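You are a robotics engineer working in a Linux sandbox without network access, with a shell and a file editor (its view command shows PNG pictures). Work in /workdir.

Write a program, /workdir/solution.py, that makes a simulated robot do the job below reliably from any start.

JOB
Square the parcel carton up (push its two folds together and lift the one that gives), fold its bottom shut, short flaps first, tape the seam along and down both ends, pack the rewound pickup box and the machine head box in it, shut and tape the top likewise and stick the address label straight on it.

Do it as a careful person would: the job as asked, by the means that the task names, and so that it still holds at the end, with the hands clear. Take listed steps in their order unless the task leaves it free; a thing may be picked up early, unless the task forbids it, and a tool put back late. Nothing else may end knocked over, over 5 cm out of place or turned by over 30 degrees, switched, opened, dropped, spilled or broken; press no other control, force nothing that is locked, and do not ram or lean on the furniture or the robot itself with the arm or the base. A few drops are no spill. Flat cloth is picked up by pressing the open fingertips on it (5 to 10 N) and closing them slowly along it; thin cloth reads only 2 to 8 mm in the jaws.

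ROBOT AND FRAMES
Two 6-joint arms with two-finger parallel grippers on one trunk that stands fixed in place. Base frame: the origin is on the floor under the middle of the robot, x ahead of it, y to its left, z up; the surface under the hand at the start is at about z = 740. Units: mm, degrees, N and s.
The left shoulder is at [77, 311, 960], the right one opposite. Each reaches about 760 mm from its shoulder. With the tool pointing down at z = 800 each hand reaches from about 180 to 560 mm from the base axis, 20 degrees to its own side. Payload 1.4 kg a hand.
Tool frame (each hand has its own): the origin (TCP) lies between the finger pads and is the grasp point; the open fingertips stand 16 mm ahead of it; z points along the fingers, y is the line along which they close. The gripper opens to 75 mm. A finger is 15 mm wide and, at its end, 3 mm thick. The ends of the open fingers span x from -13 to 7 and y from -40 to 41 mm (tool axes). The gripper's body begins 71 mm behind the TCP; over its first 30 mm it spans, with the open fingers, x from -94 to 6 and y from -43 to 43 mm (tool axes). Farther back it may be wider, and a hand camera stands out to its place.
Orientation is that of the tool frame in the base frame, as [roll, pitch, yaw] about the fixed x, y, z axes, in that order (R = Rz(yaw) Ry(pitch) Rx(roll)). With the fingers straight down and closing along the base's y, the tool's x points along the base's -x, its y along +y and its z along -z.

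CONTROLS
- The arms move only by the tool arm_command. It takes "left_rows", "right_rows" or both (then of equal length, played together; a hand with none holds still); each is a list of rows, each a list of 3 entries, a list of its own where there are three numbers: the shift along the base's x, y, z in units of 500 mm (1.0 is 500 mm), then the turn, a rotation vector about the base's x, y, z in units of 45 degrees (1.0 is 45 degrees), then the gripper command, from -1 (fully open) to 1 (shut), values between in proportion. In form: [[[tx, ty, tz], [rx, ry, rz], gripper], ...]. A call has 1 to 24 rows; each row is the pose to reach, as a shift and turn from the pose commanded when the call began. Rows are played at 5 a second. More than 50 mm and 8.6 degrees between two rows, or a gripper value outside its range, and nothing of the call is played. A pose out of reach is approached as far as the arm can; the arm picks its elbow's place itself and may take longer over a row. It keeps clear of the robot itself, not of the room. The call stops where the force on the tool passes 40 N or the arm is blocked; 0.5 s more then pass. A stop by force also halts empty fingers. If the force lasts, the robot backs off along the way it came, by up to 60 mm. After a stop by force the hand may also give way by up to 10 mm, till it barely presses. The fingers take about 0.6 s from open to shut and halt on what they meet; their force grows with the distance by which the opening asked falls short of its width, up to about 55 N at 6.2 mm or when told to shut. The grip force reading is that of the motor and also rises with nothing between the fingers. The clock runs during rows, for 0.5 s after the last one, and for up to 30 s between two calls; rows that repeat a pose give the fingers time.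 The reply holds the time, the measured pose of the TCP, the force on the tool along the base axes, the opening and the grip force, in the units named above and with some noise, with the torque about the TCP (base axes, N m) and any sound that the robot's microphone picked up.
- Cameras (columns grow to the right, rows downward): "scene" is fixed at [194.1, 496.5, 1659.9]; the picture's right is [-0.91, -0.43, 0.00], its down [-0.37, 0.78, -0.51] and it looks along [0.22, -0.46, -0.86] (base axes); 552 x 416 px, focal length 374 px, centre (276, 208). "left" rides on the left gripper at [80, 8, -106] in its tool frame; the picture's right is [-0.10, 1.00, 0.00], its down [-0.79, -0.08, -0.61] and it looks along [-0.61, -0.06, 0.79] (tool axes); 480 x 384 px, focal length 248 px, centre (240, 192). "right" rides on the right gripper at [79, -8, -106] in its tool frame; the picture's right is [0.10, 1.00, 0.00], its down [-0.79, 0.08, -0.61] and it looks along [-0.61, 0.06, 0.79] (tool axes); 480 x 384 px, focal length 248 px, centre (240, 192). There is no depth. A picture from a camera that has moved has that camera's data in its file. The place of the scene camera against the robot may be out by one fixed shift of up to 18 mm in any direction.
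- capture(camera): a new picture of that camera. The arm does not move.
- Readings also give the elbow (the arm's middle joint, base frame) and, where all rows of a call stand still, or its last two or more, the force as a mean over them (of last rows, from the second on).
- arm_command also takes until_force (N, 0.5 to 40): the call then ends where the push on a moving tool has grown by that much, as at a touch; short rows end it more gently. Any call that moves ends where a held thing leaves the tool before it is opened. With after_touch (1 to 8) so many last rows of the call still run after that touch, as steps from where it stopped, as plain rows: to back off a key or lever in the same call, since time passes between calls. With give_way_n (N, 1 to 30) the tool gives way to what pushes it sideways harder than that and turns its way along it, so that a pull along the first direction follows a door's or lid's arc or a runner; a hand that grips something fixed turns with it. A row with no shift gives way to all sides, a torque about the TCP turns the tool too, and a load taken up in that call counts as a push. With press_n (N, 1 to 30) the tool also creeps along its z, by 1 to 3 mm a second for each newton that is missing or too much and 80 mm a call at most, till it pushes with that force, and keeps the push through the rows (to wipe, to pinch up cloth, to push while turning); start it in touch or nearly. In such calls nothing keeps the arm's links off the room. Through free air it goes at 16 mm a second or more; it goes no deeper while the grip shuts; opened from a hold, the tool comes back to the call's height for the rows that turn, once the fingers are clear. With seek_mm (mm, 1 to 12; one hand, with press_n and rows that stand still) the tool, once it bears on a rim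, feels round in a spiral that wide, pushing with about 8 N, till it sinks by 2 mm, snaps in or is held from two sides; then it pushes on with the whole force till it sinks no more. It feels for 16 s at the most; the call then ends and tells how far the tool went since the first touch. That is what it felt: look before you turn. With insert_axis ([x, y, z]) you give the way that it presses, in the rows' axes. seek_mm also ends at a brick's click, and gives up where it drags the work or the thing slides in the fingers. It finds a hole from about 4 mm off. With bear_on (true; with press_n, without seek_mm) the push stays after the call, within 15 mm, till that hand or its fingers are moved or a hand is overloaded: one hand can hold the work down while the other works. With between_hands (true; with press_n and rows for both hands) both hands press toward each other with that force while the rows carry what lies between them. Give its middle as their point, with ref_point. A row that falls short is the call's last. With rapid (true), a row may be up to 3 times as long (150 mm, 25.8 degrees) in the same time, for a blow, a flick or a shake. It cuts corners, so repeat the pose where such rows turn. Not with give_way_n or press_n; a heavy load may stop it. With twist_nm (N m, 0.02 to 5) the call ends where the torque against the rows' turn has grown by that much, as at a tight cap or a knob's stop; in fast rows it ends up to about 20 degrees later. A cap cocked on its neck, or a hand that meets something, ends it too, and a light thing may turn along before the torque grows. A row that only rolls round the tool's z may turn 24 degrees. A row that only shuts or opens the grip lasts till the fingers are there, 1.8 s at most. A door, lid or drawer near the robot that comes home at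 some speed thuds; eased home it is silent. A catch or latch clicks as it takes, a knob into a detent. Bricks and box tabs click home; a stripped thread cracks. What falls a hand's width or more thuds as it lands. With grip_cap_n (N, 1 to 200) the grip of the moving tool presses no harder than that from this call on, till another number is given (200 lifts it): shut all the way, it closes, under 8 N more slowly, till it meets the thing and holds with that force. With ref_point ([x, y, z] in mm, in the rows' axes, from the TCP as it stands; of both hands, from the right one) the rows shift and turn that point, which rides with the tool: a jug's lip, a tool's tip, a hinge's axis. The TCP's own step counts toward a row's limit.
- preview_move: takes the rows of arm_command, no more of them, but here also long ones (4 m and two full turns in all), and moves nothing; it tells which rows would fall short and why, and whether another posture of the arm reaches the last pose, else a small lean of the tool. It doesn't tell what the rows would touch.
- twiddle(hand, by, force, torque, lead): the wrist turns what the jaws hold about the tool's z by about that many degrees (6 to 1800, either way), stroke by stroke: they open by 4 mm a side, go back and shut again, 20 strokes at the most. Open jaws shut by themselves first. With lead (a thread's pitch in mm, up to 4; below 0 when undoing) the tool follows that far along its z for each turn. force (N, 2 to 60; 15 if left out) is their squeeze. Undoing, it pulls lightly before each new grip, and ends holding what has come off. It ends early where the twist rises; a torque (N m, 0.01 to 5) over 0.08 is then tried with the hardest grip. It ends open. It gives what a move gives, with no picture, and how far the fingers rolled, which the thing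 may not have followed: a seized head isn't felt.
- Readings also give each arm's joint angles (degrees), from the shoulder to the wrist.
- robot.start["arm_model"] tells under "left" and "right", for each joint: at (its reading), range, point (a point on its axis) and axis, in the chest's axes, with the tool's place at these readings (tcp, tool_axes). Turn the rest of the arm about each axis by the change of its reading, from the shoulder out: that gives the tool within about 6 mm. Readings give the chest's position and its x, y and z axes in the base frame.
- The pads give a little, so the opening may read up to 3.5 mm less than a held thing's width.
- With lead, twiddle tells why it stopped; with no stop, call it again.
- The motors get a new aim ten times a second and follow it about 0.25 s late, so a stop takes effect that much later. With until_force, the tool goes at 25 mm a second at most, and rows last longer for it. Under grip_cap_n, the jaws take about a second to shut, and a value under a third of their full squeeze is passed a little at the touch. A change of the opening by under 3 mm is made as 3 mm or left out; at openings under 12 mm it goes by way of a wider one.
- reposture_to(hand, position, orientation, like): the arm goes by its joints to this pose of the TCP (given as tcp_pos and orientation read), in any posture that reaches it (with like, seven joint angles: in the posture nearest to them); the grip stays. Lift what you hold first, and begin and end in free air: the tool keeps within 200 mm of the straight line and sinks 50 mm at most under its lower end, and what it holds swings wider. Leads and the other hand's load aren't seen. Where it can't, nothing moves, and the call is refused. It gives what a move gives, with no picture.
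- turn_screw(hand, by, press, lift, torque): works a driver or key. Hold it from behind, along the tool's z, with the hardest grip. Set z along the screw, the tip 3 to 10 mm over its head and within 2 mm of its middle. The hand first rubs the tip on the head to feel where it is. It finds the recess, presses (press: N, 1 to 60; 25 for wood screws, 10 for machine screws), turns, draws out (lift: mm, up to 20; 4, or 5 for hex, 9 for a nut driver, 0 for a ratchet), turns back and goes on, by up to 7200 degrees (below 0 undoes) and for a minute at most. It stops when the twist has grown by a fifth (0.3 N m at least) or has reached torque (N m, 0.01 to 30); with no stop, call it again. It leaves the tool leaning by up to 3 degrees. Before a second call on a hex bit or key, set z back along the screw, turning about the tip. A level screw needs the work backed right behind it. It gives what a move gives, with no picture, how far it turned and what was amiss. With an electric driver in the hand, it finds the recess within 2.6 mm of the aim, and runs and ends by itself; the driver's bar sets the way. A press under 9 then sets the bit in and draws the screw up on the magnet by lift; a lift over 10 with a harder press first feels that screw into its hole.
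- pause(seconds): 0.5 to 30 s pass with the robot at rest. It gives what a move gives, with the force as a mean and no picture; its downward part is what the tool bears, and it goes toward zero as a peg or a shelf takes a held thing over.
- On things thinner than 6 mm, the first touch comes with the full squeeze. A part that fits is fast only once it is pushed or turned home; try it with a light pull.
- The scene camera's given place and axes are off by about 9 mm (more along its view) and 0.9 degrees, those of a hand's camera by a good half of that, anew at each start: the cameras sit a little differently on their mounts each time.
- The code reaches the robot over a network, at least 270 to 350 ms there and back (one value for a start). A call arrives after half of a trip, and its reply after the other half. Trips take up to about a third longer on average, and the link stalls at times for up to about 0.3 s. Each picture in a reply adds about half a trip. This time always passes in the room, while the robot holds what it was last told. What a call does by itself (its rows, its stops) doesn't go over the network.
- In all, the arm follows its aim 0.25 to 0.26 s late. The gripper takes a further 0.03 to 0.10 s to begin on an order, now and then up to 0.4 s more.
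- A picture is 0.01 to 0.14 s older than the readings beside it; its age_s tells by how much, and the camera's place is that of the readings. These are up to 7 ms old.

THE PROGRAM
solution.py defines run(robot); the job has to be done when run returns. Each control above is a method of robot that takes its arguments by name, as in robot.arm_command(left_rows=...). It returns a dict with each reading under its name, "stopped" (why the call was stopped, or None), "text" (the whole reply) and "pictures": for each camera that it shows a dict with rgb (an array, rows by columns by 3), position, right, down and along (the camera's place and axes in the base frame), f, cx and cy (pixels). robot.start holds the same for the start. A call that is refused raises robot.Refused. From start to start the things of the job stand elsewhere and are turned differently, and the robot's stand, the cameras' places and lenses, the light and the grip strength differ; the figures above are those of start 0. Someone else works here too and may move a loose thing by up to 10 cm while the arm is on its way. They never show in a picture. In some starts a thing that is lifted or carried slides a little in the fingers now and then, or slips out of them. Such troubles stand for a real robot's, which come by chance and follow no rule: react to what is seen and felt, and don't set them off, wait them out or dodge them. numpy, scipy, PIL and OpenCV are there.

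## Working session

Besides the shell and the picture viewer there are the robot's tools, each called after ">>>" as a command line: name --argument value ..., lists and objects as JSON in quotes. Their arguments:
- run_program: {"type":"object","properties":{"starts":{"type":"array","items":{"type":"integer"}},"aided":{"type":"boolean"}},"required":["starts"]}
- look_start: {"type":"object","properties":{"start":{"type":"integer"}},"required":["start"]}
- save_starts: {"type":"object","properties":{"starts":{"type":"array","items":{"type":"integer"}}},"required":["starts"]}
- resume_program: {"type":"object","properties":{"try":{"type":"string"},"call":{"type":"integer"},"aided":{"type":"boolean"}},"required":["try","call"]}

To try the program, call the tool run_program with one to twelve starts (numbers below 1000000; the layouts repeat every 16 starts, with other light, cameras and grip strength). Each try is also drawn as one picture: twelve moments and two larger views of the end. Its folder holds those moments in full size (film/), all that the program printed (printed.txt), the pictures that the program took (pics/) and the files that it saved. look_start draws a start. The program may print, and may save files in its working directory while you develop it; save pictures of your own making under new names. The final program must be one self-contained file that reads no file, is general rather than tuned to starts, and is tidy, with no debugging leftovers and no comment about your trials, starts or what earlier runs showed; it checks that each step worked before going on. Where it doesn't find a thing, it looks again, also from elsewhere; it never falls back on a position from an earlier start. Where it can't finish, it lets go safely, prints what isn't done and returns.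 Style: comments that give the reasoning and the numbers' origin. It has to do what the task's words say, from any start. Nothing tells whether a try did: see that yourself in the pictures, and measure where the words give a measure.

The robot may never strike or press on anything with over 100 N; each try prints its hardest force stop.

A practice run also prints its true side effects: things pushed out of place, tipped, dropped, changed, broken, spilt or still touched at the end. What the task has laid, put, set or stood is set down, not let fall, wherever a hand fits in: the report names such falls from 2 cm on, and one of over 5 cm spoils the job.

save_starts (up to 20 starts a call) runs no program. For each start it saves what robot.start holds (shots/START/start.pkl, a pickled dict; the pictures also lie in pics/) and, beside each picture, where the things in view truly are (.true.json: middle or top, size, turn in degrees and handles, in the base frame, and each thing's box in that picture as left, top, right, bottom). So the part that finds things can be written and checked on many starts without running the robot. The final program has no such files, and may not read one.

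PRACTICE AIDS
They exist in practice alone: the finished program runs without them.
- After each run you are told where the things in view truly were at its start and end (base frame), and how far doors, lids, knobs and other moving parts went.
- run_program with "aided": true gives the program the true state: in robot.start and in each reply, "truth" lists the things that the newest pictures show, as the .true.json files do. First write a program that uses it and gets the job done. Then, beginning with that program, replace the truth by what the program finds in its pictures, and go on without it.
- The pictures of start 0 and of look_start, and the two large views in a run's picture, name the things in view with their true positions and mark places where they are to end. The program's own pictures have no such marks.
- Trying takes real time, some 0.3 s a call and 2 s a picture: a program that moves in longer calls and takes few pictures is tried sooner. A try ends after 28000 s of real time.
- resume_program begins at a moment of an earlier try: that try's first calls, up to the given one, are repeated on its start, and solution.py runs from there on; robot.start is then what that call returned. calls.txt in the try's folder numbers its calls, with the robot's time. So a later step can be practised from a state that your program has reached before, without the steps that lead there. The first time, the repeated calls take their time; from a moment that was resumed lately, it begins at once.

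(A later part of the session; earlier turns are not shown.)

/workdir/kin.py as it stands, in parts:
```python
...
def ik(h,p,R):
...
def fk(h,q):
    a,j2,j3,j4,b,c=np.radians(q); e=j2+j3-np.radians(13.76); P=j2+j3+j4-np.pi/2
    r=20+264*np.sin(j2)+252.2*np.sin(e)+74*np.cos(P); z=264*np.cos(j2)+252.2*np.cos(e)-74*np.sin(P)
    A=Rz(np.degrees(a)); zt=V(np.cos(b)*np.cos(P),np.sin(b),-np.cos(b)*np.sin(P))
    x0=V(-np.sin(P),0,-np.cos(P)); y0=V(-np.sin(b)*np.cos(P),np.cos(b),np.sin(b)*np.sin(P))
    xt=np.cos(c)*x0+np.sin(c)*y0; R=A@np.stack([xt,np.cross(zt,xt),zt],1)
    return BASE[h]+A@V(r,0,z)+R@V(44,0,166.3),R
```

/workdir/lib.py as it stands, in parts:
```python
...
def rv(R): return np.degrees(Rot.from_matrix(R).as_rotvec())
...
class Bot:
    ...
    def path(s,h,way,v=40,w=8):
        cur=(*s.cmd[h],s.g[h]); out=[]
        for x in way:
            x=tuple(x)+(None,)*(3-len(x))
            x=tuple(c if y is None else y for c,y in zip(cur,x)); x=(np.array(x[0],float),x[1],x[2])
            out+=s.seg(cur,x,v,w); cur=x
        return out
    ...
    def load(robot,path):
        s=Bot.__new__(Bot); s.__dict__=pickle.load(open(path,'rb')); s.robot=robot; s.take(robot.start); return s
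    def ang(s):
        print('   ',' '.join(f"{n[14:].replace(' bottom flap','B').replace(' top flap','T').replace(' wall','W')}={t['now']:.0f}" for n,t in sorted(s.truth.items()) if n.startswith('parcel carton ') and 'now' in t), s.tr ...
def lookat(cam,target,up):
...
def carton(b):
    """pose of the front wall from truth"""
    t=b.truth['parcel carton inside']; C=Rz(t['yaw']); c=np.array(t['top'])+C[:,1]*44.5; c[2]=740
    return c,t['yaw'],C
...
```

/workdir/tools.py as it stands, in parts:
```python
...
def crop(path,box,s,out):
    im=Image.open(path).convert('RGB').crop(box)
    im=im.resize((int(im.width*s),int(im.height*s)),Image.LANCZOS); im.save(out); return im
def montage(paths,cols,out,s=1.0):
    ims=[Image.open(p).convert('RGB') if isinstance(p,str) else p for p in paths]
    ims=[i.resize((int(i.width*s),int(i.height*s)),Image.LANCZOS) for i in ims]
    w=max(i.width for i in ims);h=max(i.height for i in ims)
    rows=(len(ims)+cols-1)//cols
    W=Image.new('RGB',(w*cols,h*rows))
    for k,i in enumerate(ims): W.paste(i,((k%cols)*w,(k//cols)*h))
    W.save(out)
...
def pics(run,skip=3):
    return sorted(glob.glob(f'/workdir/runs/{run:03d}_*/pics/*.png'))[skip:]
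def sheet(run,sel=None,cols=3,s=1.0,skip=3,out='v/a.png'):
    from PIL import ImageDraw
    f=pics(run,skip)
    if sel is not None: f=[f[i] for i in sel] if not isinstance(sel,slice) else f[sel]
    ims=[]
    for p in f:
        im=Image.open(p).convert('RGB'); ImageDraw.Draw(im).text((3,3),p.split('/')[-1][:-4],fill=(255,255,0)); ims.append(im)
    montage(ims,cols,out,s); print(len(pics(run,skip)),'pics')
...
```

```bash
cd /workdir && python -c "
from tools import *
sheet(20,sel=[-10,-9,-8,-7,-4,-3],cols=4,s=0.7,skip=0)"
```

```text
12 pics
```

View /workdir/v/a.png

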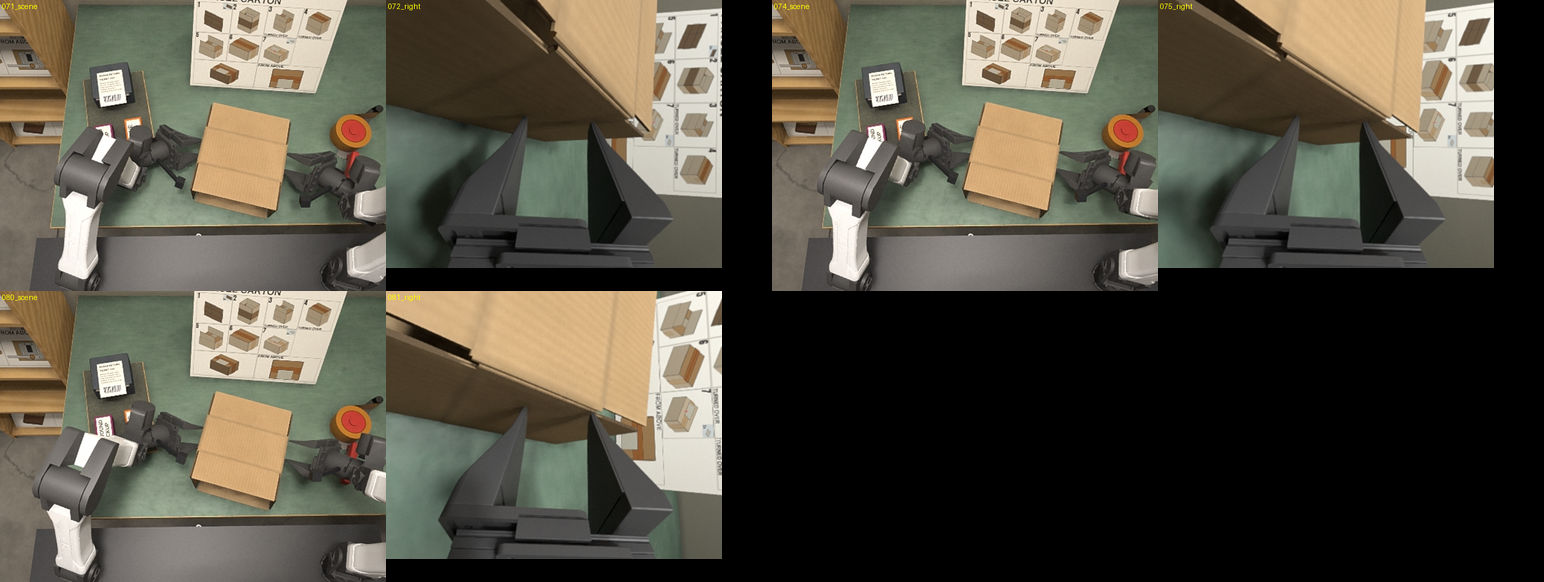

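```bash
cd /workdir && cat >> kin.py <<'E'
def jac(h,q):
    p,R=fk(h,q); J=np.zeros((6,6))
    for i in range(6):
        d=np.zeros(6); d[i]=.01; p1,R1=fk(h,q+d); J[:3,i]=(p1-p)/1000/np.radians(.01); J[3:,i]=rv(R1@R.T)/.01
    return J
E
python - <<'E'
import pickle,glob
from kin import *
from scipy.spatial.transform import Rotation as Rot
np.set_printoptions(precision=2)
for f in ['runs/020_start3/state_bite.pkl','runs/020_start3/state_up.pkl','runs/012_start3/state_pushed.pkl','runs/012_start3/state_open.pkl','runs/017_start3/state_touch.pkl','runs/017_start3/state_drag.pkl','runs/014_start3/state_above.pkl']:
    d=pickle.load(open(f,'rb')); r=d['r']
    for h in('left','right'):
        p=np.array(r[h+'_tcp_pos']); R=Rot.from_euler('xyz',r[h+'_orientation'],degrees=True).as_matrix()
        q=ik(h,p,R)[0]; qc=ik(h,*d['cmd'][h])[0]; t=jac(h,q).T@np.r_[r[h+'_contact_force'],r[h+'_torque']]
        if np.abs(q-qc).max()>1.5: print(f[5:8],h[0],'dq',q-qc,'tau',t,'k',t/np.radians(q-qc))
E
```

```text
020 l dq [ 2.22  0.05  0.4   0.3   2.85 -0.12] tau [ 2.65 -0.11  0.31 -0.06  0.49 -0.06] k [  68.51 -142.79   44.42  -11.35    9.9    28.04]
020 r dq [-1.41 -0.55 -0.45  0.46 -3.25 -0.59] tau [-1.92 -0.42 -0.19 -0.19 -0.49  0.02] k [ 77.84  43.75  24.54 -23.85   8.56  -2.08]
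020 l dq [ 1.23  0.2   1.05 -0.07  3.31  0.13] tau [1.06 0.87 0.87 0.32 0.46 0.16] k [  49.36  248.79   47.78 -254.45    7.96   70.55]
020 r dq [-0.46  0.21 -0.06 -0.12 -2.41 -0.38] tau [-1.32  0.01 -0.65 -0.38 -0.69 -0.04] k [162.93   3.09 576.33 174.58  16.28   6.35]
012 l dq [ 4.39 -1.56  0.09  7.96  7.2   3.58] tau [ 5.98 -2.61  0.62  1.34  1.27  0.58] k [ 78.06  95.96 405.55   9.62  10.06   9.23]
012 r dq [ -3.48  -1.36  -0.3    0.04 -11.9   -3.3 ] tau [-4.51 -1.66 -0.74  0.34 -2.06 -0.46] k [ 74.11  69.85 138.56 541.98   9.92   7.91]
012 l dq [ 3.9  -0.52  1.15  5.47 10.11  3.43] tau [ 4.81 -0.02  1.96  1.39  1.54  0.59] k [70.72  1.73 97.67 14.57  8.73  9.89]
012 r dq [ -3.73  -0.44  -1.42  -3.89 -13.48  -3.53] tau [-4.87 -1.2  -1.55 -0.61 -2.34 -0.67] k [ 74.85 154.98  62.67   9.05   9.97  10.9 ]
017 r dq [-0.12 -1.51 -0.96 -6.14  1.86 -2.83] tau [ 0.23 -2.27 -1.38 -1.    0.76 -0.49] k [-116.8    85.94   81.98    9.32   23.21    9.99]
017 r dq [-0.12 -1.13 -1.38 -6.71  1.44 -3.25] tau [-0.23 -1.21 -1.39 -1.03 -0.02 -0.65] k [109.2   61.43  57.96   8.79  -0.73  11.52]
014 r dq [ 0.04  0.27  1.11  5.2  -2.34  0.94] tau [0.34 0.99 1.53 0.74 0.04 0.12] k [550.42 211.45  79.29   8.18  -1.01   7.08]
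```

```bash
cd /workdir
cat > core.py <<'E'
import itertools
from collections import namedtuple

import cv2
import numpy as np
from scipy.optimize import least_squares
from scipy.spatial.transform import Rotation


# ---------------------------------------------------------------- geometry

def V(*a):
    return np.array(a, float)


X, Y, Z = np.eye(3)
HANDS = ('left', 'right')
TABLE = 740.0


def unit(v):
    return np.asarray(v, float) / np.linalg.norm(v)


def sin(deg):
    return np.sin(np.radians(deg))


def cos(deg):
    return np.cos(np.radians(deg))


def exp(turn):
    """Rotation matrix of a rotation vector in degrees."""
    return Rotation.from_rotvec(np.radians(turn)).as_matrix()


def log(R):
    return np.degrees(Rotation.from_matrix(R).as_rotvec())


def Rz(deg):
    return exp(Z * deg)


def heading(deg):
    return V(cos(deg), sin(deg), 0)


def azimuth(v):
    return np.degrees(np.arctan2(v[1], v[0]))


def wrap(deg, period=360):
    return (deg + period / 2) % period - period / 2


def frame(z, x):
    """Axes with this z, and x as near to the given one as can be."""
    z = unit(z)
    x = unit(x - z * (x @ z))
    return np.stack([x, np.cross(z, x), z], 1)


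def blend(A, B, t):
    return exp(log(B @ A.T) * t) @ A


DOWN = frame(-Z, -X)


def tool(az, tilt, roll=0):
    """Fingers leaning by tilt from straight down toward az; at roll 0 the camera trails."""
    return Rz(az) @ exp(-Y * tilt) @ DOWN @ Rz(roll)


Box = namedtuple('Box', 'c R size')


def box_distance(P, box):
    d = np.abs((P - box.c) @ box.R) - np.asarray(box.size) / 2
    return np.linalg.norm(np.maximum(d, 0), axis=-1) + np.minimum(d.max(-1), 0)


# ---------------------------------------------------------------- the arms

# Link lengths and joint ranges as robot.start["arm_model"] gives them.
BASE = {'left': V(60, 300, 960), 'right': V(60, -300, 960)}
UPPER, FORE, WRIST, CRANK = 264.0, 252.2, 74.0, 13.76
HAND = V(44, 0, 166.3)
Q_MIN, Q_MAX = V(-140, -88, 2, -88, -88, -118), V(140, 118, 175, 88, 88, 118)
# Each joint is a spring (N m/rad): torque reading over deflection.
STIFFNESS = V(80, 80, 80, 10, 10, 10)
TIP = V(0, 0, 16)


def ik(hand, p, R):
    """Joint angles, least margin to a limit (degrees) and points along the links; takes stacks."""
    W = p - R @ HAND - BASE[hand]
    a = np.arctan2(W[..., 1], W[..., 0])
    ca, sa = np.cos(a), np.sin(a)

    def in_plane(v):
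        return ca * v[..., 0] + sa * v[..., 1], ca * v[..., 1] - sa * v[..., 0], v[..., 2]

    def point(r, z):
        return BASE[hand] + np.stack([(20 + r) * ca, (20 + r) * sa, z], -1)

    zx, zy, zz = in_plane(R[..., 2])
    xx, xy, xz = in_plane(R[..., 0])
    yaw, pitch = np.arcsin(np.clip(zy, -1, 1)), np.arctan2(-zz, zx)
    cp, sp = np.cos(pitch), np.sin(pitch)
    roll = np.arctan2(np.cos(yaw) * xy - np.sin(yaw) * (xx * cp - xz * sp), -xx * sp - xz * cp)
    r, z = np.hypot(W[..., 0], W[..., 1]) - 20 - WRIST * cp, W[..., 2] + WRIST * sp
    d = np.hypot(r, z)
    bend = np.arccos(np.clip((d * d - UPPER ** 2 - FORE ** 2) / (2 * UPPER * FORE), -1, 1))
    j2 = np.arctan2(r, z) - np.arctan2(FORE * np.sin(bend), UPPER + FORE * np.cos(bend))
    j3 = bend + np.radians(CRANK)
    q = np.degrees(np.stack([a, j2, j3, pitch + np.pi / 2 - j2 - j3, yaw, roll], -1))
    margin = np.minimum(np.minimum(q - Q_MIN, Q_MAX - q).min(-1), (UPPER + FORE - d) / 2)
    elbow, wrist, last = point(UPPER * np.sin(j2), UPPER * np.cos(j2)), point(r, z), W + BASE[hand]
    motor = last + 55 * np.stack([sp * ca, sp * sa, cp], -1)
    links = np.stack([elbow, .67 * elbow + .33 * wrist, .33 * elbow + .67 * wrist, wrist, last, motor], -2)
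    return q, margin, links


def fk(hand, q):
    a, j2, j3, j4, yaw, roll = q
    fore, pitch = j2 + j3 - CRANK, j2 + j3 + j4 - 90
    W = V(20 + UPPER * sin(j2) + FORE * sin(fore) + WRIST * cos(pitch), 0,
          UPPER * cos(j2) + FORE * cos(fore) - WRIST * sin(pitch))
    ahead, below = V(cos(pitch), 0, -sin(pitch)), V(-sin(pitch), 0, -cos(pitch))
    z, y = cos(yaw) * ahead + sin(yaw) * Y, cos(yaw) * Y - sin(yaw) * ahead
    x = cos(roll) * below + sin(roll) * y
    A = Rz(a)
    R = A @ np.stack([x, np.cross(z, x), z], 1)
    return BASE[hand] + A @ W + R @ HAND, R


def jacobian(hand, q):
    """Rows: the TCP's shift (m) and turn (rad) for one radian of each joint."""
    p, R = fk(hand, q)
    A, pitch = Rz(q[0]), q[1] + q[2] + q[3] - 90
    shoulder = BASE[hand] + 20 * A[:, 0]
    elbow = shoulder + A @ V(sin(q[1]), 0, cos(q[1])) * UPPER
    last = p - R @ HAND
    wrist = last - A @ V(cos(pitch), 0, -sin(pitch)) * WRIST
    axes = np.array([Z, A[:, 1], A[:, 1], A[:, 1], A @ V(sin(pitch), 0, cos(pitch)), R[:, 2]])
    points = np.array([BASE[hand], shoulder, elbow, wrist, last, last])
    return np.vstack([np.cross(axes, p - points).T / 1000, axes.T])


def wrench(force, arm=0 * Z):
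    """Force (N) and torque (N m) about the TCP, for a force that acts arm (mm) away from it."""
    return np.r_[force, np.cross(arm, force) / 1000]


def hand_points(hand, opening):
    """Balls (middles in tool axes, radii) that cover the fin-shaped fingers, body and camera."""
    balls = []
    for side in (-1, 1):
        for z, x0, x1, thick in [(15, -7, 6, 3), (0, -17, 7, 4), (-18, -32, 8, 7), (-38, -50, 10, 14),
                                 (-50, -68, 11, 18), (-60, -92, 12, 21), (-70, -92, 12, 21)]:
            for x in np.linspace(x0, x1, 2 + int((x1 - x0) / 30)):
                balls += [(x, side * opening / 2, z, 0), (x, side * (opening / 2 + thick), z, 0)]
    balls += [(x, y, z, 0) for x in (-90, -44, 6) for y in (-43, 0, 43) for z in (-71, -85)]
    balls += [(-44, 0, -105, 30), (-44, 0, -135, 30), (-72, 0, -95, 18), (10, 0, -110, 8),
              (45, 0, -110, 8), (82, 8 if hand == 'left' else -8, -108, 18)]
    balls = np.array(balls, float)
    return balls[:, :3], balls[:, 3]


def arm_balls(hand, p, R, opening):
    """Balls that cover hand and arm at these poses, their radii, and the joint margin."""
    _, margin, links = ik(hand, p, R)
    P, radii = hand_points(hand, opening)
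    P = p[..., None, :] + P @ np.swapaxes(R, -1, -2)
    return np.concatenate([P, links], -2), np.r_[radii, 45, 38, 38, 42, 35, 36], margin


# A wanted state of a hand: TCP, axes, opening (mm) and the wrench that it is to exert.
Way = namedtuple('Way', 'p R opening push', defaults=(None, None, None))
FREE = np.zeros(6)


class Arms:
    """Plays wanted poses on the robot. The joints are springs, so a push or a carried weight
    is made by commanding each joint beyond its wanted angle by torque / stiffness."""

    def __init__(self, robot):
        self.robot, self.reply = robot, robot.start
        self.load = {h: (0.0, 0 * Z) for h in HANDS}
        self.sent = {h: self.pose(h) for h in HANDS}
        self.want = {h: Way(*self.pose(h), 75, FREE) for h in HANDS}

    def call(self, name, **args):
        reply = getattr(self.robot, name)(**args)
        if 'left_tcp_pos' in reply:
            self.reply = reply
        return reply

    def pose(self, hand):
        R = Rotation.from_euler('xyz', self.reply[hand + '_orientation'], degrees=True).as_matrix()
        return np.array(self.reply[hand + '_tcp_pos'], float), R

    def opening(self, hand):
        return self.reply[hand + '_opening']

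    def weight(self, hand, R):
        newtons, middle = self.load[hand]
        return wrench(newtons * Z, R @ middle)

    def command(self, hand, way):
        q = ik(hand, way.p, way.R)[0]
        push = way.push + self.weight(hand, way.R)
        q = q + np.degrees(jacobian(hand, q).T @ push / STIFFNESS)
        return fk(hand, np.clip(q, Q_MIN + 1, Q_MAX - 1))

    def line(self, hand, ways, step=35, turn=7, start=None):
        """Rows along straight lines through these ways; what a way leaves out stays as it was."""
        rows, last = [], start or self.want[hand]
        for way in ways:
            way = Way(*(a if b is None else b for a, b in zip(last, way)))
            spin = log(way.R @ last.R.T)
            n = int(np.ceil(max(1, np.linalg.norm(way.p - last.p) / step, np.linalg.norm(spin) / turn,
                                np.linalg.norm(way.push[:3] - last.push[:3]) / 2.5)))
            for t in np.arange(1, n + 1) / n:
                rows.append(Way(last.p + (way.p - last.p) * t, exp(spin * t) @ last.R, way.opening,
                                last.push + (way.push - last.push) * t))
            last = way
        return rows

    def play(self, paths, **options):
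        """Plays rows for one hand or both together; returns why it was stopped, or None."""
        n = max(len(rows) for rows in paths.values())
        steps, last = [], dict(self.sent)
        for i in range(n):
            ways = {h: rows[min(i, len(rows) - 1)] for h, rows in paths.items()}
            poses = {h: self.command(h, way) for h, way in ways.items()}
            parts = int(np.ceil(max(max(1, np.linalg.norm(p - last[h][0]) / 48,
                                        np.linalg.norm(log(R @ last[h][1].T)) / 8.3)
                                    for h, (p, R) in poses.items())))
            for t in np.arange(1, parts + 1) / parts:
                steps.append({h: (last[h][0] + (p - last[h][0]) * t, blend(last[h][1], R, t), ways[h])
                              for h, (p, R) in poses.items()})
            last.update(poses)
        for i in range(0, len(steps), 24):
            chunk = steps[i:i + 24]
            rows = {h + '_rows': [[((s[h][0] - self.sent[h][0]) / 500).tolist(),
                                   (log(s[h][1] @ self.sent[h][1].T) / 45).tolist(),
                                   float(np.clip(1 - s[h][2].opening / 37.5, -1, 1))] for s in chunk]
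                    for h in paths}
            reply = self.call('arm_command', **rows, **options)
            for h in paths:
                self.sent[h], self.want[h] = chunk[-1][h][:2], chunk[-1][h][2]
            if reply['stopped'] or 'as far as the arm can' in reply['text']:
                self.recover(paths)
                return reply['stopped'] or 'out of reach'
        return None

    def recover(self, hands):
        """After a stop the commanded pose isn't told; the motors' torque shows where it lies."""
        self.call('pause', seconds=1)
        for h in hands:
            p, R = self.pose(h)
            q = ik(h, p, R)[0]
            felt = np.r_[self.reply.get(h + '_mean force', self.reply[h + '_contact_force']),
                         self.reply[h + '_torque']]
            self.sent[h] = fk(h, q - np.degrees(jacobian(h, q).T @ felt / STIFFNESS))
            self.want[h] = Way(p, R, self.want[h].opening, FREE)

    def move(self, hand, *ways, step=35, turn=7, **options):
        return self.play({hand: self.line(hand, ways, step, turn)}, **options)

    def move_both(self, left, right, step=35, turn=7):
        return self.play({'left': self.line('left', left, step, turn),
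                          'right': self.line('right', right, step, turn)})

    def shift(self, hand, by, **options):
        return self.move(hand, Way(self.want[hand].p + by), **options)

    def grip(self, hand, opening, **options):
        way = self.want[hand]._replace(opening=opening)
        return self.play({hand: [way] * 3}, **options)

    def error(self, hand):
        """How far the hand is from where it is wanted: shift (mm) and turn (degrees)."""
        (p, R), want = self.pose(hand), self.want[hand]
        return p - want.p, log(R @ want.R.T)

    def exerted(self, hand, point=TIP):
        """The force (N) that the hand exerts at this point of the tool, from the springs' deflection."""
        p, R = self.pose(hand)
        q = ik(hand, p, R)[0]
        J = jacobian(hand, q)
        torque = STIFFNESS * np.radians(ik(hand, *self.sent[hand])[0] - q) - J.T @ self.weight(hand, R)
        A = J.T @ np.array([wrench(e, R @ point) for e in np.eye(3)]).T
        friction = V(.8, .8, .8, .15, .15, .15)
        return np.linalg.lstsq(A / friction[:, None], torque / friction, rcond=None)[0]
E
cat > dev.py <<'E'
import pickle, core
from core import *
np.set_printoptions(precision=1, suppress=True, linewidth=200)
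class Dev(Arms):
    n=0; verbose=True
    def __init__(s,robot):
        s.truth={}; super().__init__(robot); s.take(robot.start)
    def take(s,r):
        for t in r.get('truth',[]) or []: s.truth[t['name']]=t
    def call(s,name,**k):
        s.n+=1; r=super().call(name,**k); s.take(r)
        if name=='arm_command':
            x=[l for l in r['text'].split('\n') if not l.startswith(('left_','right_','chest','time','left joints','right joints'))]
            if x or r['stopped']: print(f'  #{s.n} NOTE',r['stopped'],str(x)[:260])
        return r
    def cap(s,c): return s.call('capture',camera=c)['pictures'][c]
    def play(s,paths,**k):
        for h,rows in paths.items():
            q,m,_=ik(h,np.array([w.p for w in rows]),np.array([w.R for w in rows]))
            if m.min()<0: print('  UNREACHABLE',h,m.argmin(),len(m),q[m.argmin()].round(),m.min().round())
        r=super().play(paths,**k)
        if s.verbose:
            for h in paths: s.show(h)
        return r
    def show(s,h):
        p,R=s.pose(h); e,t=s.error(h)
        print(f"#{s.n} t{s.reply['time']:.0f} {h[0]}",p.round(),'e',e,t,'F',s.exerted(h),'op',s.opening(h),'m',ik(h,*s.sent[h])[1].round())
    def save(s,tag):
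        d=dict(s.__dict__); d.pop('robot'); d['reply']={k:v for k,v in s.reply.items() if k!='pictures'}
        pickle.dump(d,open(f'state_{tag}.pkl','wb')); print('== saved',tag,'call',s.n)
    @classmethod
    def restore(cls,robot,path):
        s=cls.__new__(cls); d=pickle.load(open(path,'rb')); s.robot=robot
        if 'cmd' in d:
            s.reply=d['r']; s.n=d['n']; s.truth=d['truth']; s.sent=dict(d['cmd']); s.load={h:(0.,0*Z) for h in HANDS}
            s.want={h:Way(*s.sent[h],(1-d['g'][h])*37.5,FREE) for h in HANDS}
        else: s.__dict__.update(d)
        s.take(robot.start); return s
    def ang(s):
        t=s.truth.get('parcel carton',{})
        print('   ',' '.join(f"{n[14]}{n.split()[3][0].upper()}={t['now']:.0f}" for n,t in sorted(s.truth.items()) if n.startswith('parcel carton ') and 'now' in t),t.get('centre'),t.get('yaw'),t.get('tilt'))
def hop(b,goals,lift=90,opening=None):
    P={}
    for h,(p,R) in goals.items():
        w=b.want[h]; q0=ik(h,w.p+Z*lift,w.R)[0]; q1=ik(h,p+Z*lift,R)[0]
        P[h]=b.line(h,[Way(*fk(h,q0+(q1-q0)*t),opening,FREE) for t in np.linspace(0,1,2+int(np.abs(q1-q0).max()/7))]+[Way(p,R)],step=30)
    return b.play(P)
E
python - <<'E'
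from core import *
import kin
q=V(20,30,100,10,-40,70); print(np.abs(jacobian('left',q)-kin.jac('left',q)).max(), ik('left',*fk('left',q))[0])
E
cat > ex.py <<'E'
from dev import *
def plan_squeeze(h,poses,u,w,lo,hi,opening=50,als=(15,25,35,45,55,65)):
    e1=V(0,0,1); e2=np.cross(u,e1); G=list(itertools.product(als,range(0,360,10),(1,-1))); R=[]
    for al,th,sg in G:
        e=e1*cos(th)+e2*sin(th); R.append(frame(-u*cos(al)+e*sin(al),sg*(e*cos(al)+u*sin(al))))
    R=np.array(R); p=u*w-R@TIP; P,r=hand_points(h,opening); Q=p[:,None]+P@np.swapaxes(R,1,2)
    d=box_distance(Q,Box((lo+hi)/2,np.eye(3),hi-lo))-r; free=d[:,P[:,2]<-30].min(1)>6
    c=np.array([x[0] for x in poses]); C=np.array([x[1] for x in poses])
    Q,r,m=arm_balls(h,np.einsum('tjk,gk->gtj',C,p)+c,C[None]@R[:,None],opening)
    sc=np.where(free,np.minimum(m.min(1),(Q[...,2]-r).min((1,2))-750),-99); i=sc.argmax()
    print(h,'squeeze',G[i],round(sc[i])); return p[i],R[i]
def quarter(b,c0,C0,c1,C1,axis,lo,hi,N=15):
    corners=np.array(list(itertools.product(*zip(lo,hi)))); poses=[]
    for t in np.linspace(0,1,19):
        C=blend(C0,C1,t); c=c0+(c1-c0)*t; c[2]=740-(corners@C.T)[:,2].min()+min(20,300*t,300*(1-t)); poses.append((c,C))
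    ul=np.eye(3)[axis]*np.sign(C0[1,axis]); w=hi[axis]+4
    U={'left':ul,'right':-ul}; G={h:plan_squeeze(h,poses[::3],U[h],w,lo,hi) for h in U}
    def at(h,P,d=0,N=N,dz=0):
        R=P[1]@G[h][1]; return Way(P[0]+P[1]@(G[h][0]+U[h]*d)+Z*dz,R,50,wrench(-N*P[1]@U[h],R@TIP))
    def both(f,**k): b.move_both(f('left'),f('right'),**k); b.cap('scene'); b.ang()
    hop(b,{h:at(h,poses[0],30)[:2] for h in U},opening=50)
    both(lambda h:[at(h,poses[0],0,0),at(h,poses[0])],step=6); b.save('bite')
    both(lambda h:[at(h,P) for P in poses[1:4]],step=10)
    if b.truth['parcel carton']['centre'][2]<760: return
    both(lambda h:[at(h,P) for P in poses[4:10]],step=10)
    both(lambda h:[at(h,P) for P in poses[10:]]+[at(h,poses[-1],dz=-5)],step=10)
    both(lambda h:[at(h,poses[-1],0,0,-3),at(h,poses[-1],30,0,-3)],step=8)
def carton(b):
    t=b.truth['parcel carton inside']; C=Rz(t['yaw']); c=np.array(t['top'])+C[:,1]*44.5; c[2]=740
    return c,t['yaw'],C
E
cat > solution.py <<'E'
import sys; sys.path.insert(0,'/workdir')
from ex import *
def run(robot):
    b=Dev.restore(robot,'/workdir/runs/013_start3/state_end.pkl')
    b.move_both([Way(b.want['left'].p+V(0,30,60))],[Way(b.pose('right')[0]+V(0,-20,60))]); b.cap('scene'); b.ang()
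    c,yaw,C=carton(b); a=C[:,0]; C0=np.stack([a,Z,np.cross(a,Z)],1); c0=c+Z*77+a*12
    a1=heading(75-180); C1=np.stack([a1,np.cross(Z,a1),Z],1)
    quarter(b,c0,C0,V(385,-110,0),C1,0,V(-110,-77,-127),V(110,77,127))
    b.save('up')
E
```

```text
4.433045768491295e-05 [ 20.  30. 100.  10. -40.  70.]
```

>>> resume_program --try "013_start3" --call 46 --aided true

```text
start 3: the program ran to its end; ended at 106 s after 13 calls; force stops 0; side effects: parcel right is still touched; parcel left bottom is still touched; picture: runs/021_start3/film.png
truly, at the start (base frame, mm): parcel carton middle [375.0, -42.0, 742.0], turned -99.0 degrees; rewound pickup box middle [441.0, 300.0, 772.0], turned 10.0 degrees; parcel carton inside top [331.0, -35.0, 818.0], turned -99.0 degrees; machine head box middle [458.0, 211.0, 769.0], turned 10.0 degrees; address label middle [602.0, 283.0, 827.0], turned -80.0 degrees; parcel carton front bottom flap middle [288.0, -28.0, 742.0], turned to 0.0 degrees (shut 90.0, open 0.0); parcel carton left bottom flap middle [297.0, 6.0, 748.0], turned to 0.0 degrees (shut 90.0, open 0.0); parcel carton left wall middle [381.0, -7.0, 748.0], turned to 2.0 degrees (shut 90.0, open 0.0); parcel carton back bottom flap middle [264.0, -176.0, 751.0], turned to 0.0 degrees (shut 90.0, open 0.0); parcel carton back wall middle [352.0, -190.0, 751.0], turned to 178.0 degrees (shut 90.0, open 0.0); parcel carton front top flap middle [463.0, -56.0, 742.0], turned to 0.0 degrees (shut 90.0, open 0.0); parcel carton left top flap middle [465.0, -20.0, 748.0], turned to 0.0 degrees (shut 90.0, open 0.0); parcel carton back top flap middle [439.0, -204.0, 751.0], turned to 0.0 degrees (shut 90.0, open 0.0); olive work board middle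 [536.0, 271.0, 746.0], turned -80.0 degrees; label feeder middle [628.0, 288.0, 789.0], turned -80.0 degrees; red tape gun middle [434.0, -450.0, 769.0], turned -22.0 degrees
truly, at the end (base frame, mm): parcel carton middle [448.0, -79.0, 807.0], turned -109.0 degrees; rewound pickup box middle [441.0, 300.0, 772.0], turned 10.0 degrees; machine head box middle [458.0, 211.0, 769.0], turned 10.0 degrees; address label middle [602.0, 283.0, 827.0], turned -80.0 degrees; parcel carton left bottom flap middle [384.0, -17.0, 931.0], turned to 0.7 degrees (shut 90.0, open 0.0); parcel carton right wall middle [405.0, -216.0, 800.0], turned to 82.1 degrees (shut 90.0, open 0.0); parcel carton right bottom flap middle [324.0, -190.0, 803.0], turned to 0.5 degrees (shut 90.0, open 0.0); parcel carton left wall middle [465.0, -43.0, 927.0], turned to 82.1 degrees (shut 90.0, open 0.0); parcel carton back wall middle [421.0, -179.0, 920.0], turned to 97.9 degrees (shut 90.0, open 0.0); parcel carton front bottom flap middle [363.0, -52.0, 810.0], turned to 0.0 degrees (shut 90.0, open 0.0); parcel carton back bottom flap middle [337.0, -153.0, 924.0], turned to -0.0 degrees (shut 90.0, open 0.0); parcel carton left top flap middle [546.0, -68.0, 924.0], turned to 0.0 degrees (shut 90.0, open 0.0); parcel carton back top flap middle [506.0, -206.0, 916.0], turned to 0.0 degrees (shut 90.0, open 0.0); parcel carton front top flap middle [533.0, -106.0, 804.0], turned to 1.3 degrees (shut 90.0, open 0.0); red tape gun middle [434.0, -450.0, 769.0], turned -22.0 degrees; olive work board middle [536.0, 271.0, 746.0], turned -80.0 degrees
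truly, parts that move: parcel carton front bottom flap turns from 90 (shut) to 0 (open) degrees: 0 at the start, 0 to 0.7 on the way, 0 at the end; parcel carton left bottom flap turns from 90 (shut) to 0 (open) degrees: 0 at the start, -0.3 to 1 on the way, 0.7 at the end; parcel carton left wall turns from 90 (shut) to 0 (open) degrees: 2 at the start, 2 to 130.6 on the way, 82.1 at the end; parcel carton back bottom flap turns from 90 (shut) to 0 (open) degrees: 0 at the start, 0 to 0 on the way, -0 at the end; parcel carton back wall turns from 90 (shut) to 0 (open) degrees: 178 at the start, 49.4 to 178 on the way, 97.9 at the end; parcel carton front top flap turns from 90 (shut) to 0 (open) degrees: 0 at the start, 0 to 1.3 on the way, 1.3 at the end; parcel carton left top flap turns from 90 (shut) to 0 (open) degrees: 0 at the start, 0 to 0 on the way, 0 at the end; parcel carton back top flap turns from 90 (shut) to 0 (open) degrees: 0 at the start, 0 to 0 on the way, 0 at the end
#47 t83 l [390.  93. 819.] e [-2.3 -0.6 -4.3] [0.5 0.5 0.2] F [0.  1.3 2. ] op 0.0 m 53.0
#47 t83 r [ 367. -184.  966.] e [1.4 2.5 0.4] [1.  0.3 0.1] F [-0.1 -1.2  0.2] op 0.0 m 29.0
    bB=-0 bT=0 bW=100 fB=1 fT=0 lB=-0 lT=0 lW=80 rB=0 rT=-0 rW=80 [370.0, -100.0, 742.0] -98.0 0
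left squeeze (35, 210, -1) 7
right squeeze (45, 140, -1) 12
#49 t89 l [383.  45. 821.] e [ 1.  -0.  -0.7] [-0.  -0.2  0.1] F [-0.3  0.4  0. ] op 50.0 m 14.0
#49 t89 r [ 341. -265.  824.] e [ 2.8 -0.1 -0.8] [-0.4 -0.2 -0.2] F [-3.6 -2.7  1.2] op 50.2 m 18.0
#50 t92 l [378.  15. 823.] e [-0.6  0.1  1.8] [-0.8  0.6 -0.3] F [ -1.6 -15.7  -0.8] op 50.0 m 11.0
#50 t92 r [ 340. -231.  828.] e [-2.8  4.4  3.4] [1.6 0.1 1.2] F [ 1.9 13.3 -0.5] op 50.2 m 13.0
    bB=-0 bT=0 bW=53 fB=1 fT=0 lB=-0 lT=0 lW=127 rB=0 rT=-0 rW=127 [372.0, -126.0, 789.0] -109.0 25
== saved bite call 51
#52 t95 l [356.  -9. 885.] e [-28.8 -23.6   8.2] [-3.3 -0.3 -7.5] F [-0.9 -0.   0.5] op 50.0 m 17.0
#52 t95 r [ 327. -206.  891.] e [-18.5  28.1  14.6] [7.5 0.5 6. ] F [-1.6 -1.5  0.9] op 50.2 m 22.0
    bB=-0 bT=0 bW=49 fB=1 fT=0 lB=-0 lT=0 lW=131 rB=0 rT=-0 rW=131 [375.0, -120.0, 815.0] -112.0 42
#54 t98 l [373. -14. 933.] e [-27.  -27.3  13.5] [-4.5  0.2 -6.2] F [-0.2 -0.4  0.8] op 50.0 m 16.0
#54 t98 r [ 344. -210.  935.] e [-6.4 23.9 20.3] [ 7.9 -0.8  2.8] F [ 1.   2.  -0.4] op 50.2 m 33.0
    bB=-0 bT=0 bW=50 fB=1 fT=0 lB=-0 lT=0 lW=130 rB=0 rT=-0 rW=130 [376.0, -118.0, 845.0] -124.0 45
#56 t102 l [404. -20. 885.] e [-17.9 -31.7  14.9] [-4.9  1.4 -1.8] F [ 0.1 -1.6 -0.4] op 50.0 m 8.0
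#56 t102 r [ 376. -212.  896.] e [16.4 20.4 25.6] [ 7.  -2.7 -3.3] F [ 0.1  2.8 -2.6] op 50.2 m 13.0
    bB=-0 bT=0 bW=50 fB=0 fT=1 lB=1 lT=0 lW=130 rB=0 rT=-1 rW=130 [435.0, -123.0, 816.0] -104.0 38
#58 t106 l [430.  40. 872.] e [-0.3 -0.4 -0.1] [-0.3 -0.4 -0.2] F [-0.1  0.3  0.1] op 50.0 m 2.0
#58 t106 r [ 352. -262.  870.] e [ 0.2  0.2 -2.5] [-0.3 -0.4  0.3] F [-0.1 -0.7  0.9] op 50.2 m 9.0
    bB=-0 bT=0 bW=98 fB=0 fT=1 lB=1 lT=0 lW=82 rB=0 rT=-0 rW=82 [448.0, -79.0, 807.0] -109.0 35
== saved up call 59
```

```bash
cd /workdir && python -c "
from tools import *
f=pics(21,0)
montage([Image.open(p).convert('RGB').crop((130,100,500,330)) for p in f[-6:-2]],2,'v/a.png',1.6)"
cat > solution.py <<'E'
import sys; sys.path.insert(0,'/workdir')
from ex import *
def run(robot):
    b=Dev(robot); b.verbose=False
    c,yaw,C=carton(b); a=C[:,0]
    RL=tool(-40,15); P=c-a*20+Z*12
    hop(b,{'left':(P+Z*30-RL@TIP,RL)},opening=0)
    b.move('left',Way(P-RL@TIP),Way(P-RL@TIP,push=wrench(-20*Z,RL@TIP)),step=8)
    for name,R,op in[('vert',tool(0,0),0),('edge',tool(0,35),0),('side',tool(0,30,90),0),('edge open',tool(0,35),50)]:
        P=c+a*190+Z*14
        hop(b,{'right':(P+Z*20-R@TIP,R)},opening=op,lift=30)
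        for N,dz in((0,15),(10,0)):
            def go(d):
                b.move('right',Way(P+Z*dz+Y*d-R@TIP,push=wrench(-N*Z,R@TIP)),step=5); return b.exerted('right'),b.error('right')[0]
            go(0); print(name,N,go(30),go(-30),go(0),b.truth['parcel carton inside']['top'])
        b.move('right',Way(P+Z*20-R@TIP,push=FREE))
E
```

```text
(no output)
```

View /workdir/v/a.png

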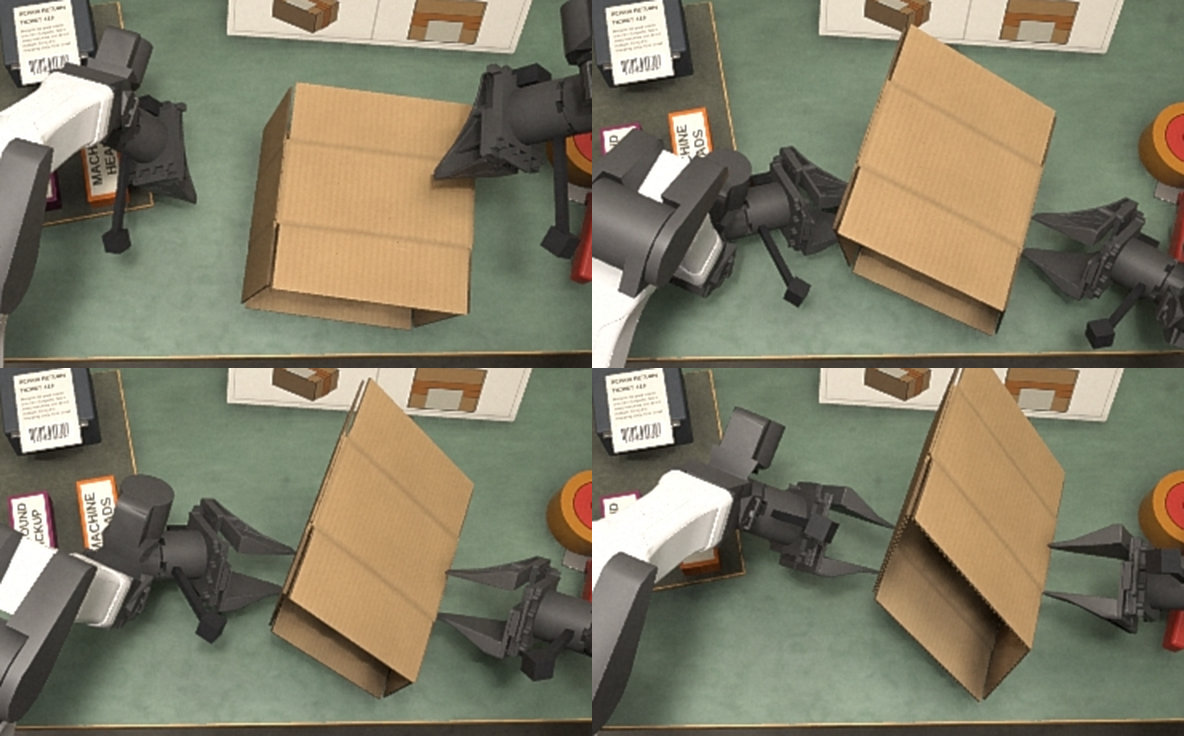

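>>> run_program --starts '[3]' --aided true

```text
start 3: the program ran to its end; ended at 111 s after 54 calls; force stops 0; side effects: none; picture: runs/022_start3/film.png
truly, at the start (base frame, mm): parcel carton middle [375.0, -42.0, 742.0], turned -99.0 degrees; rewound pickup box middle [441.0, 300.0, 772.0], turned 10.0 degrees; parcel carton inside top [331.0, -35.0, 818.0], turned -99.0 degrees; machine head box middle [458.0, 211.0, 769.0], turned 10.0 degrees; address label middle [602.0, 283.0, 827.0], turned -80.0 degrees; parcel carton front bottom flap middle [288.0, -28.0, 742.0], turned to 0.0 degrees (shut 90.0, open 0.0); parcel carton left bottom flap middle [297.0, 6.0, 748.0], turned to 0.0 degrees (shut 90.0, open 0.0); parcel carton left wall middle [381.0, -7.0, 748.0], turned to 2.0 degrees (shut 90.0, open 0.0); parcel carton back bottom flap middle [264.0, -176.0, 751.0], turned to 0.0 degrees (shut 90.0, open 0.0); parcel carton back wall middle [352.0, -190.0, 751.0], turned to 178.0 degrees (shut 90.0, open 0.0); parcel carton front top flap middle [463.0, -56.0, 742.0], turned to 0.0 degrees (shut 90.0, open 0.0); parcel carton left top flap middle [465.0, -20.0, 748.0], turned to 0.0 degrees (shut 90.0, open 0.0); parcel carton back top flap middle [439.0, -204.0, 751.0], turned to 0.0 degrees (shut 90.0, open 0.0); olive work board middle [536.0, 271.0, 746.0], turned -80.0 degrees; label feeder middle [628.0, 288.0, 789.0], turned -80.0 degrees; red tape gun middle [434.0, -450.0, 769.0], turned -22.0 degrees
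truly, at the end (base frame, mm): parcel carton middle [393.0, -49.0, 742.0], turned -104.0 degrees; rewound pickup box middle [441.0, 300.0, 772.0], turned 10.0 degrees; parcel carton inside top [349.0, -39.0, 818.0], turned -104.0 degrees; machine head box middle [458.0, 211.0, 769.0], turned 10.0 degrees; address label middle [602.0, 283.0, 827.0], turned -80.0 degrees; parcel carton back wall middle [357.0, -195.0, 751.0], turned to 178.0 degrees (shut 90.0, open 0.0); parcel carton back bottom flap middle [271.0, -174.0, 751.0], turned to 0.0 degrees (shut 90.0, open 0.0); parcel carton back top flap middle [444.0, -216.0, 751.0], turned to 0.0 degrees (shut 90.0, open 0.0); parcel carton left wall middle [401.0, -15.0, 748.0], turned to 2.0 degrees (shut 90.0, open 0.0); parcel carton left bottom flap middle [318.0, 5.0, 748.0], turned to 0.0 degrees (shut 90.0, open 0.0); parcel carton front bottom flap middle [306.0, -28.0, 742.0], turned to 0.0 degrees (shut 90.0, open 0.0); parcel carton front top flap middle [479.0, -70.0, 742.0], turned to -0.0 degrees (shut 90.0, open 0.0); parcel carton left top flap middle [484.0, -35.0, 748.0], turned to 0.0 degrees (shut 90.0, open 0.0); red tape gun middle [434.0, -450.0, 769.0], turned -22.0 degrees; olive work board middle [536.0, 271.0, 746.0], turned -80.0 degrees; label feeder middle [628.0, 288.0, 789.0], turned -80.0 degrees
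truly, parts that move: parcel carton front bottom flap turns from 90 (shut) to 0 (open) degrees: 0 at the start, 0 to 0 on the way, 0 at the end; parcel carton left bottom flap turns from 90 (shut) to 0 (open) degrees: 0 at the start, 0 to 0 on the way, 0 at the end; parcel carton left wall turns from 90 (shut) to 0 (open) degrees: 2 at the start, 2 to 2 on the way, 2 at the end; parcel carton back bottom flap turns from 90 (shut) to 0 (open) degrees: 0 at the start, 0 to 0 on the way, 0 at the end; parcel carton back wall turns from 90 (shut) to 0 (open) degrees: 178 at the start, 178 to 178 on the way, 178 at the end; parcel carton front top flap turns from 90 (shut) to 0 (open) degrees: 0 at the start, 0 to 0 on the way, -0 at the end; parcel carton left top flap turns from 90 (shut) to 0 (open) degrees: 0 at the start, 0 to 0 on the way, 0 at the end; parcel carton back top flap turns from 90 (shut) to 0 (open) degrees: 0 at the start, 0 to 0 on the way, 0 at the end
-2.5, -9.4, -5. ])) [330.0, -42.0, 822.0]
edge 0 (array([ 0.8, -0.1, -1.5]), array([0.1, 0.5, 0.9])) (array([-1.8, -0.1,  3.7]), array([-1.2, -0.2, -2. ])) (array([ 0.1, -0.2, -0.2]), array([-0.6, -0.2, -0.1])) [332.0, -38.0, 818.0]
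  #20 NOTE None ["right hand out of reach, approached as far as the arm can: row 3 (row 3: the arm would meet the robot's body; short by 14.0 mm and 2.0 degrees)"]
  #22 NOTE None ["right hand out of reach, approached as far as the arm can: row 3 (row 3: the arm would meet the robot's body; short by 5.0 mm and 1.0 degrees)"]
  #24 NOTE None ["right hand out of reach, approached as far as the arm can: row 1 (row 1: the arm would meet the robot's body; short by 11.0 mm and 2.0 degrees)"]
  #26 NOTE None ["right hand out of reach, approached as far as the arm can: row 1 (row 1: the arm would meet the robot's body; short by 9.0 mm and 3.0 degrees)"]
edge 10 (array([ 0.3,  0.9, -0.3]), array([0., 0., 0.])) (array([ 0.2,  1. , -0.3]), array([0., 0., 0.])) (array([ 0.2,  0.7, -0.4]), array([0., 0., 0.])) [333.0, -40.0, 822.0]
side 0 (array([ 1.6, -0.5, -1.9]), array([-3.6, -3.1, -2.4])) (array([ 1.6, -0.1, -1.5]), array([-2.6, -2.6, -2.1])) (array([ 3.5,  0.5, -4.8]), array([-2.7, -4. , -1.4])) [333.0, -38.0, 818.0]
side 10 (array([  6.3,   4.8, -20.6]), array([-17.2, -25.9, -11.7])) (array([-0.4, -3.5, -5.2]), array([-22.4,   7.4, -11.8])) (array([  7.1,   3.9, -20.8]), array([-19.7, -16.8, -11.5])) [344.0, -45.0, 822.0]
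edge open 0 (array([0.1, 0.6, 0.6]), array([-2.2, -4.6, -1.8])) (array([-1.4,  1. ,  4.4]), array([-2.5, -3.3, -3.4])) (array([ 1.1,  0.7, -1.3]), array([-2. , -3.3, -0.8])) [349.0, -39.0, 818.0]
  #46 NOTE None ["right hand out of reach, approached as far as the arm can: row 3 (row 3: the arm would meet the robot's body; short by 15.0 mm and 3.0 degrees)"]
  #48 NOTE None ["right hand out of reach, approached as far as the arm can: row 2 (row 2: the arm would meet the robot's body; short by 4.0 mm and 1.0 degrees)"]
  #50 NOTE None ["right hand out of reach, approached as far as the arm can: row 1 (row 1: the arm would meet the robot's body; short by 11.0 mm and 2.0 degrees)"]
  #52 NOTE None ["right hand out of reach, approached as far as the arm can: row 1 (row 1: the arm would meet the robot's body; short by 8.0 mm and 2.0 degrees)"]
edge open 10 (array([ 0.6,  0.9, -0.9]), array([0., 0., 0.])) (array([ 0.4,  0.8, -1. ]), array([0., 0., 0.])) (array([ 0.5,  0.9, -1.1]), array([0., 0., 0.])) [349.0, -42.0, 822.0]
```

```bash
cd /workdir && head -5 runs/022_start3/printed.txt | cut -c1-330; python - <<'E'
import pickle
d=pickle.load(open('/workdir/shots/3/start.pkl','rb')); print(d.keys()); print(d['text'][:1500])
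E
```

```text
  UNREACHABLE left 2 20 [-14.  14.  71.  95.   0. -14.] -7.0
  #1 NOTE None ['left hand out of reach, approached as far as the arm can: row 14 (row 14: the arm would meet the other arm; short by 16.0 mm and 2.0 degrees)']
  #3 NOTE None ['left hand out of reach, approached as far as the arm can: row 1 (row 1: the arm would meet the other arm; short by 8.0 mm and 1.0 degrees)']
vert 0 (array([-0.3,  0.2,  0.4]), array([-1.2, -3. ,  0. ])) (array([0.1, 0.2, 0.3]), array([-0.6, -0.5, -0.5])) (array([-0.3,  0.4, -0.9]), array([ 0.8, -2.7,  1.5])) [331.0, -35.0, 818.0]
vert 10 (array([-0.4,  3.6, -7. ]), array([ -3.7, -20.8,  -4.8])) (array([ 0.4, -3.4, -5.4]), array([-1.9, 16.1, -5.3])) (array([-0.3,  1.3, -6.2]), array([-2.5, -9.4, -5. ])) [330.0, -42.0, 822.0]
dict_keys(['stopped', 'text', 'time', 'left_tcp_pos', 'left_orientation', 'left_contact_force', 'left_torque', 'left_opening', 'left_gripper_force', 'left_joint angles', 'left_elbow', 'right_tcp_pos', 'right_orientation', 'right_contact_force', 'right_torque', 'right_opening', 'right_gripper_force', 'right_joint angles', 'right_elbow', 'chest position', 'chest axes', 'pictures', 'arm_model'])
time: 0.0
left_tcp_pos: [327.7, 223.2, 969.5]
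left_orientation: [179.6, 0.3, -179.9]
left_contact_force: [0.6, -0.4, -1.3]
left_torque: [-0.01, 0.03, 0.01]
left_opening: 75.0
left_gripper_force: 0.0
left_joint angles: [14.1, 10.5, 0.0, 95.5, 73.8, 90.4, 14.2]
left_elbow: [126.0, 283.0, 1220.0]
right_tcp_pos: [322.0, -91.1, 969.1]
right_orientation: [-179.8, 0.3, -179.7]
right_contact_force: [0.1, 0.0, -0.1]
right_torque: [0.01, 0.02, -0.02]
right_opening: 75.0
right_gripper_force: 0.0
right_joint angles: [34.5, 21.8, 0.0, 81.0, 77.1, 90.3, 34.2]
right_elbow: [157.0, -233.0, 1205.1]
chest position: [-0.0, -0.1, 960.1]
chest axes: [[1.0, 0.0004, 0.0], [-0.0004, 1.0, 0.0], [0.0, 0.0, 1.0]]
```

```bash
cd /workdir && cat > solution.py <<'E'
import sys; sys.path.insert(0,'/workdir')
from ex import *
def run(robot):
    b=Dev(robot); b.verbose=False
    c,yaw,C=carton(b); a=C[:,0]
    RL=tool(-50,25); P=c-a*60+Z*9
    hop(b,{'left':(P+Z*30-RL@TIP,RL),'right':(V(400,-300,900),DOWN)},opening=0,lift=0)
    b.move('left',Way(P-RL@TIP),Way(P-RL@TIP,push=wrench(-25*Z,RL@TIP)),step=8)
    for name,R,op in[('edge',tool(20,25),0),('edge open',tool(20,25),50),('fin open',tool(80,35,90)@Rz(0),50)]:
        P=c+a*170+Z*11+C[:,1]*90
        hop(b,{'right':(P+Z*20-R@TIP,R)},opening=op,lift=30)
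        def go(d):
            b.move('right',Way(P+Y*d-R@TIP,push=wrench(-10*Z,R@TIP)),step=5); print(name,d,b.exerted('right'),b.error('right')[0],b.truth['parcel carton inside']['top'])
        go(0); go(8); b.call('pause',seconds=3); print(b.error('right')[0]); go(40); go(-30)
        b.move('right',Way(P+Z*20-R@TIP,push=FREE))
E
```

```text
(no output)
```

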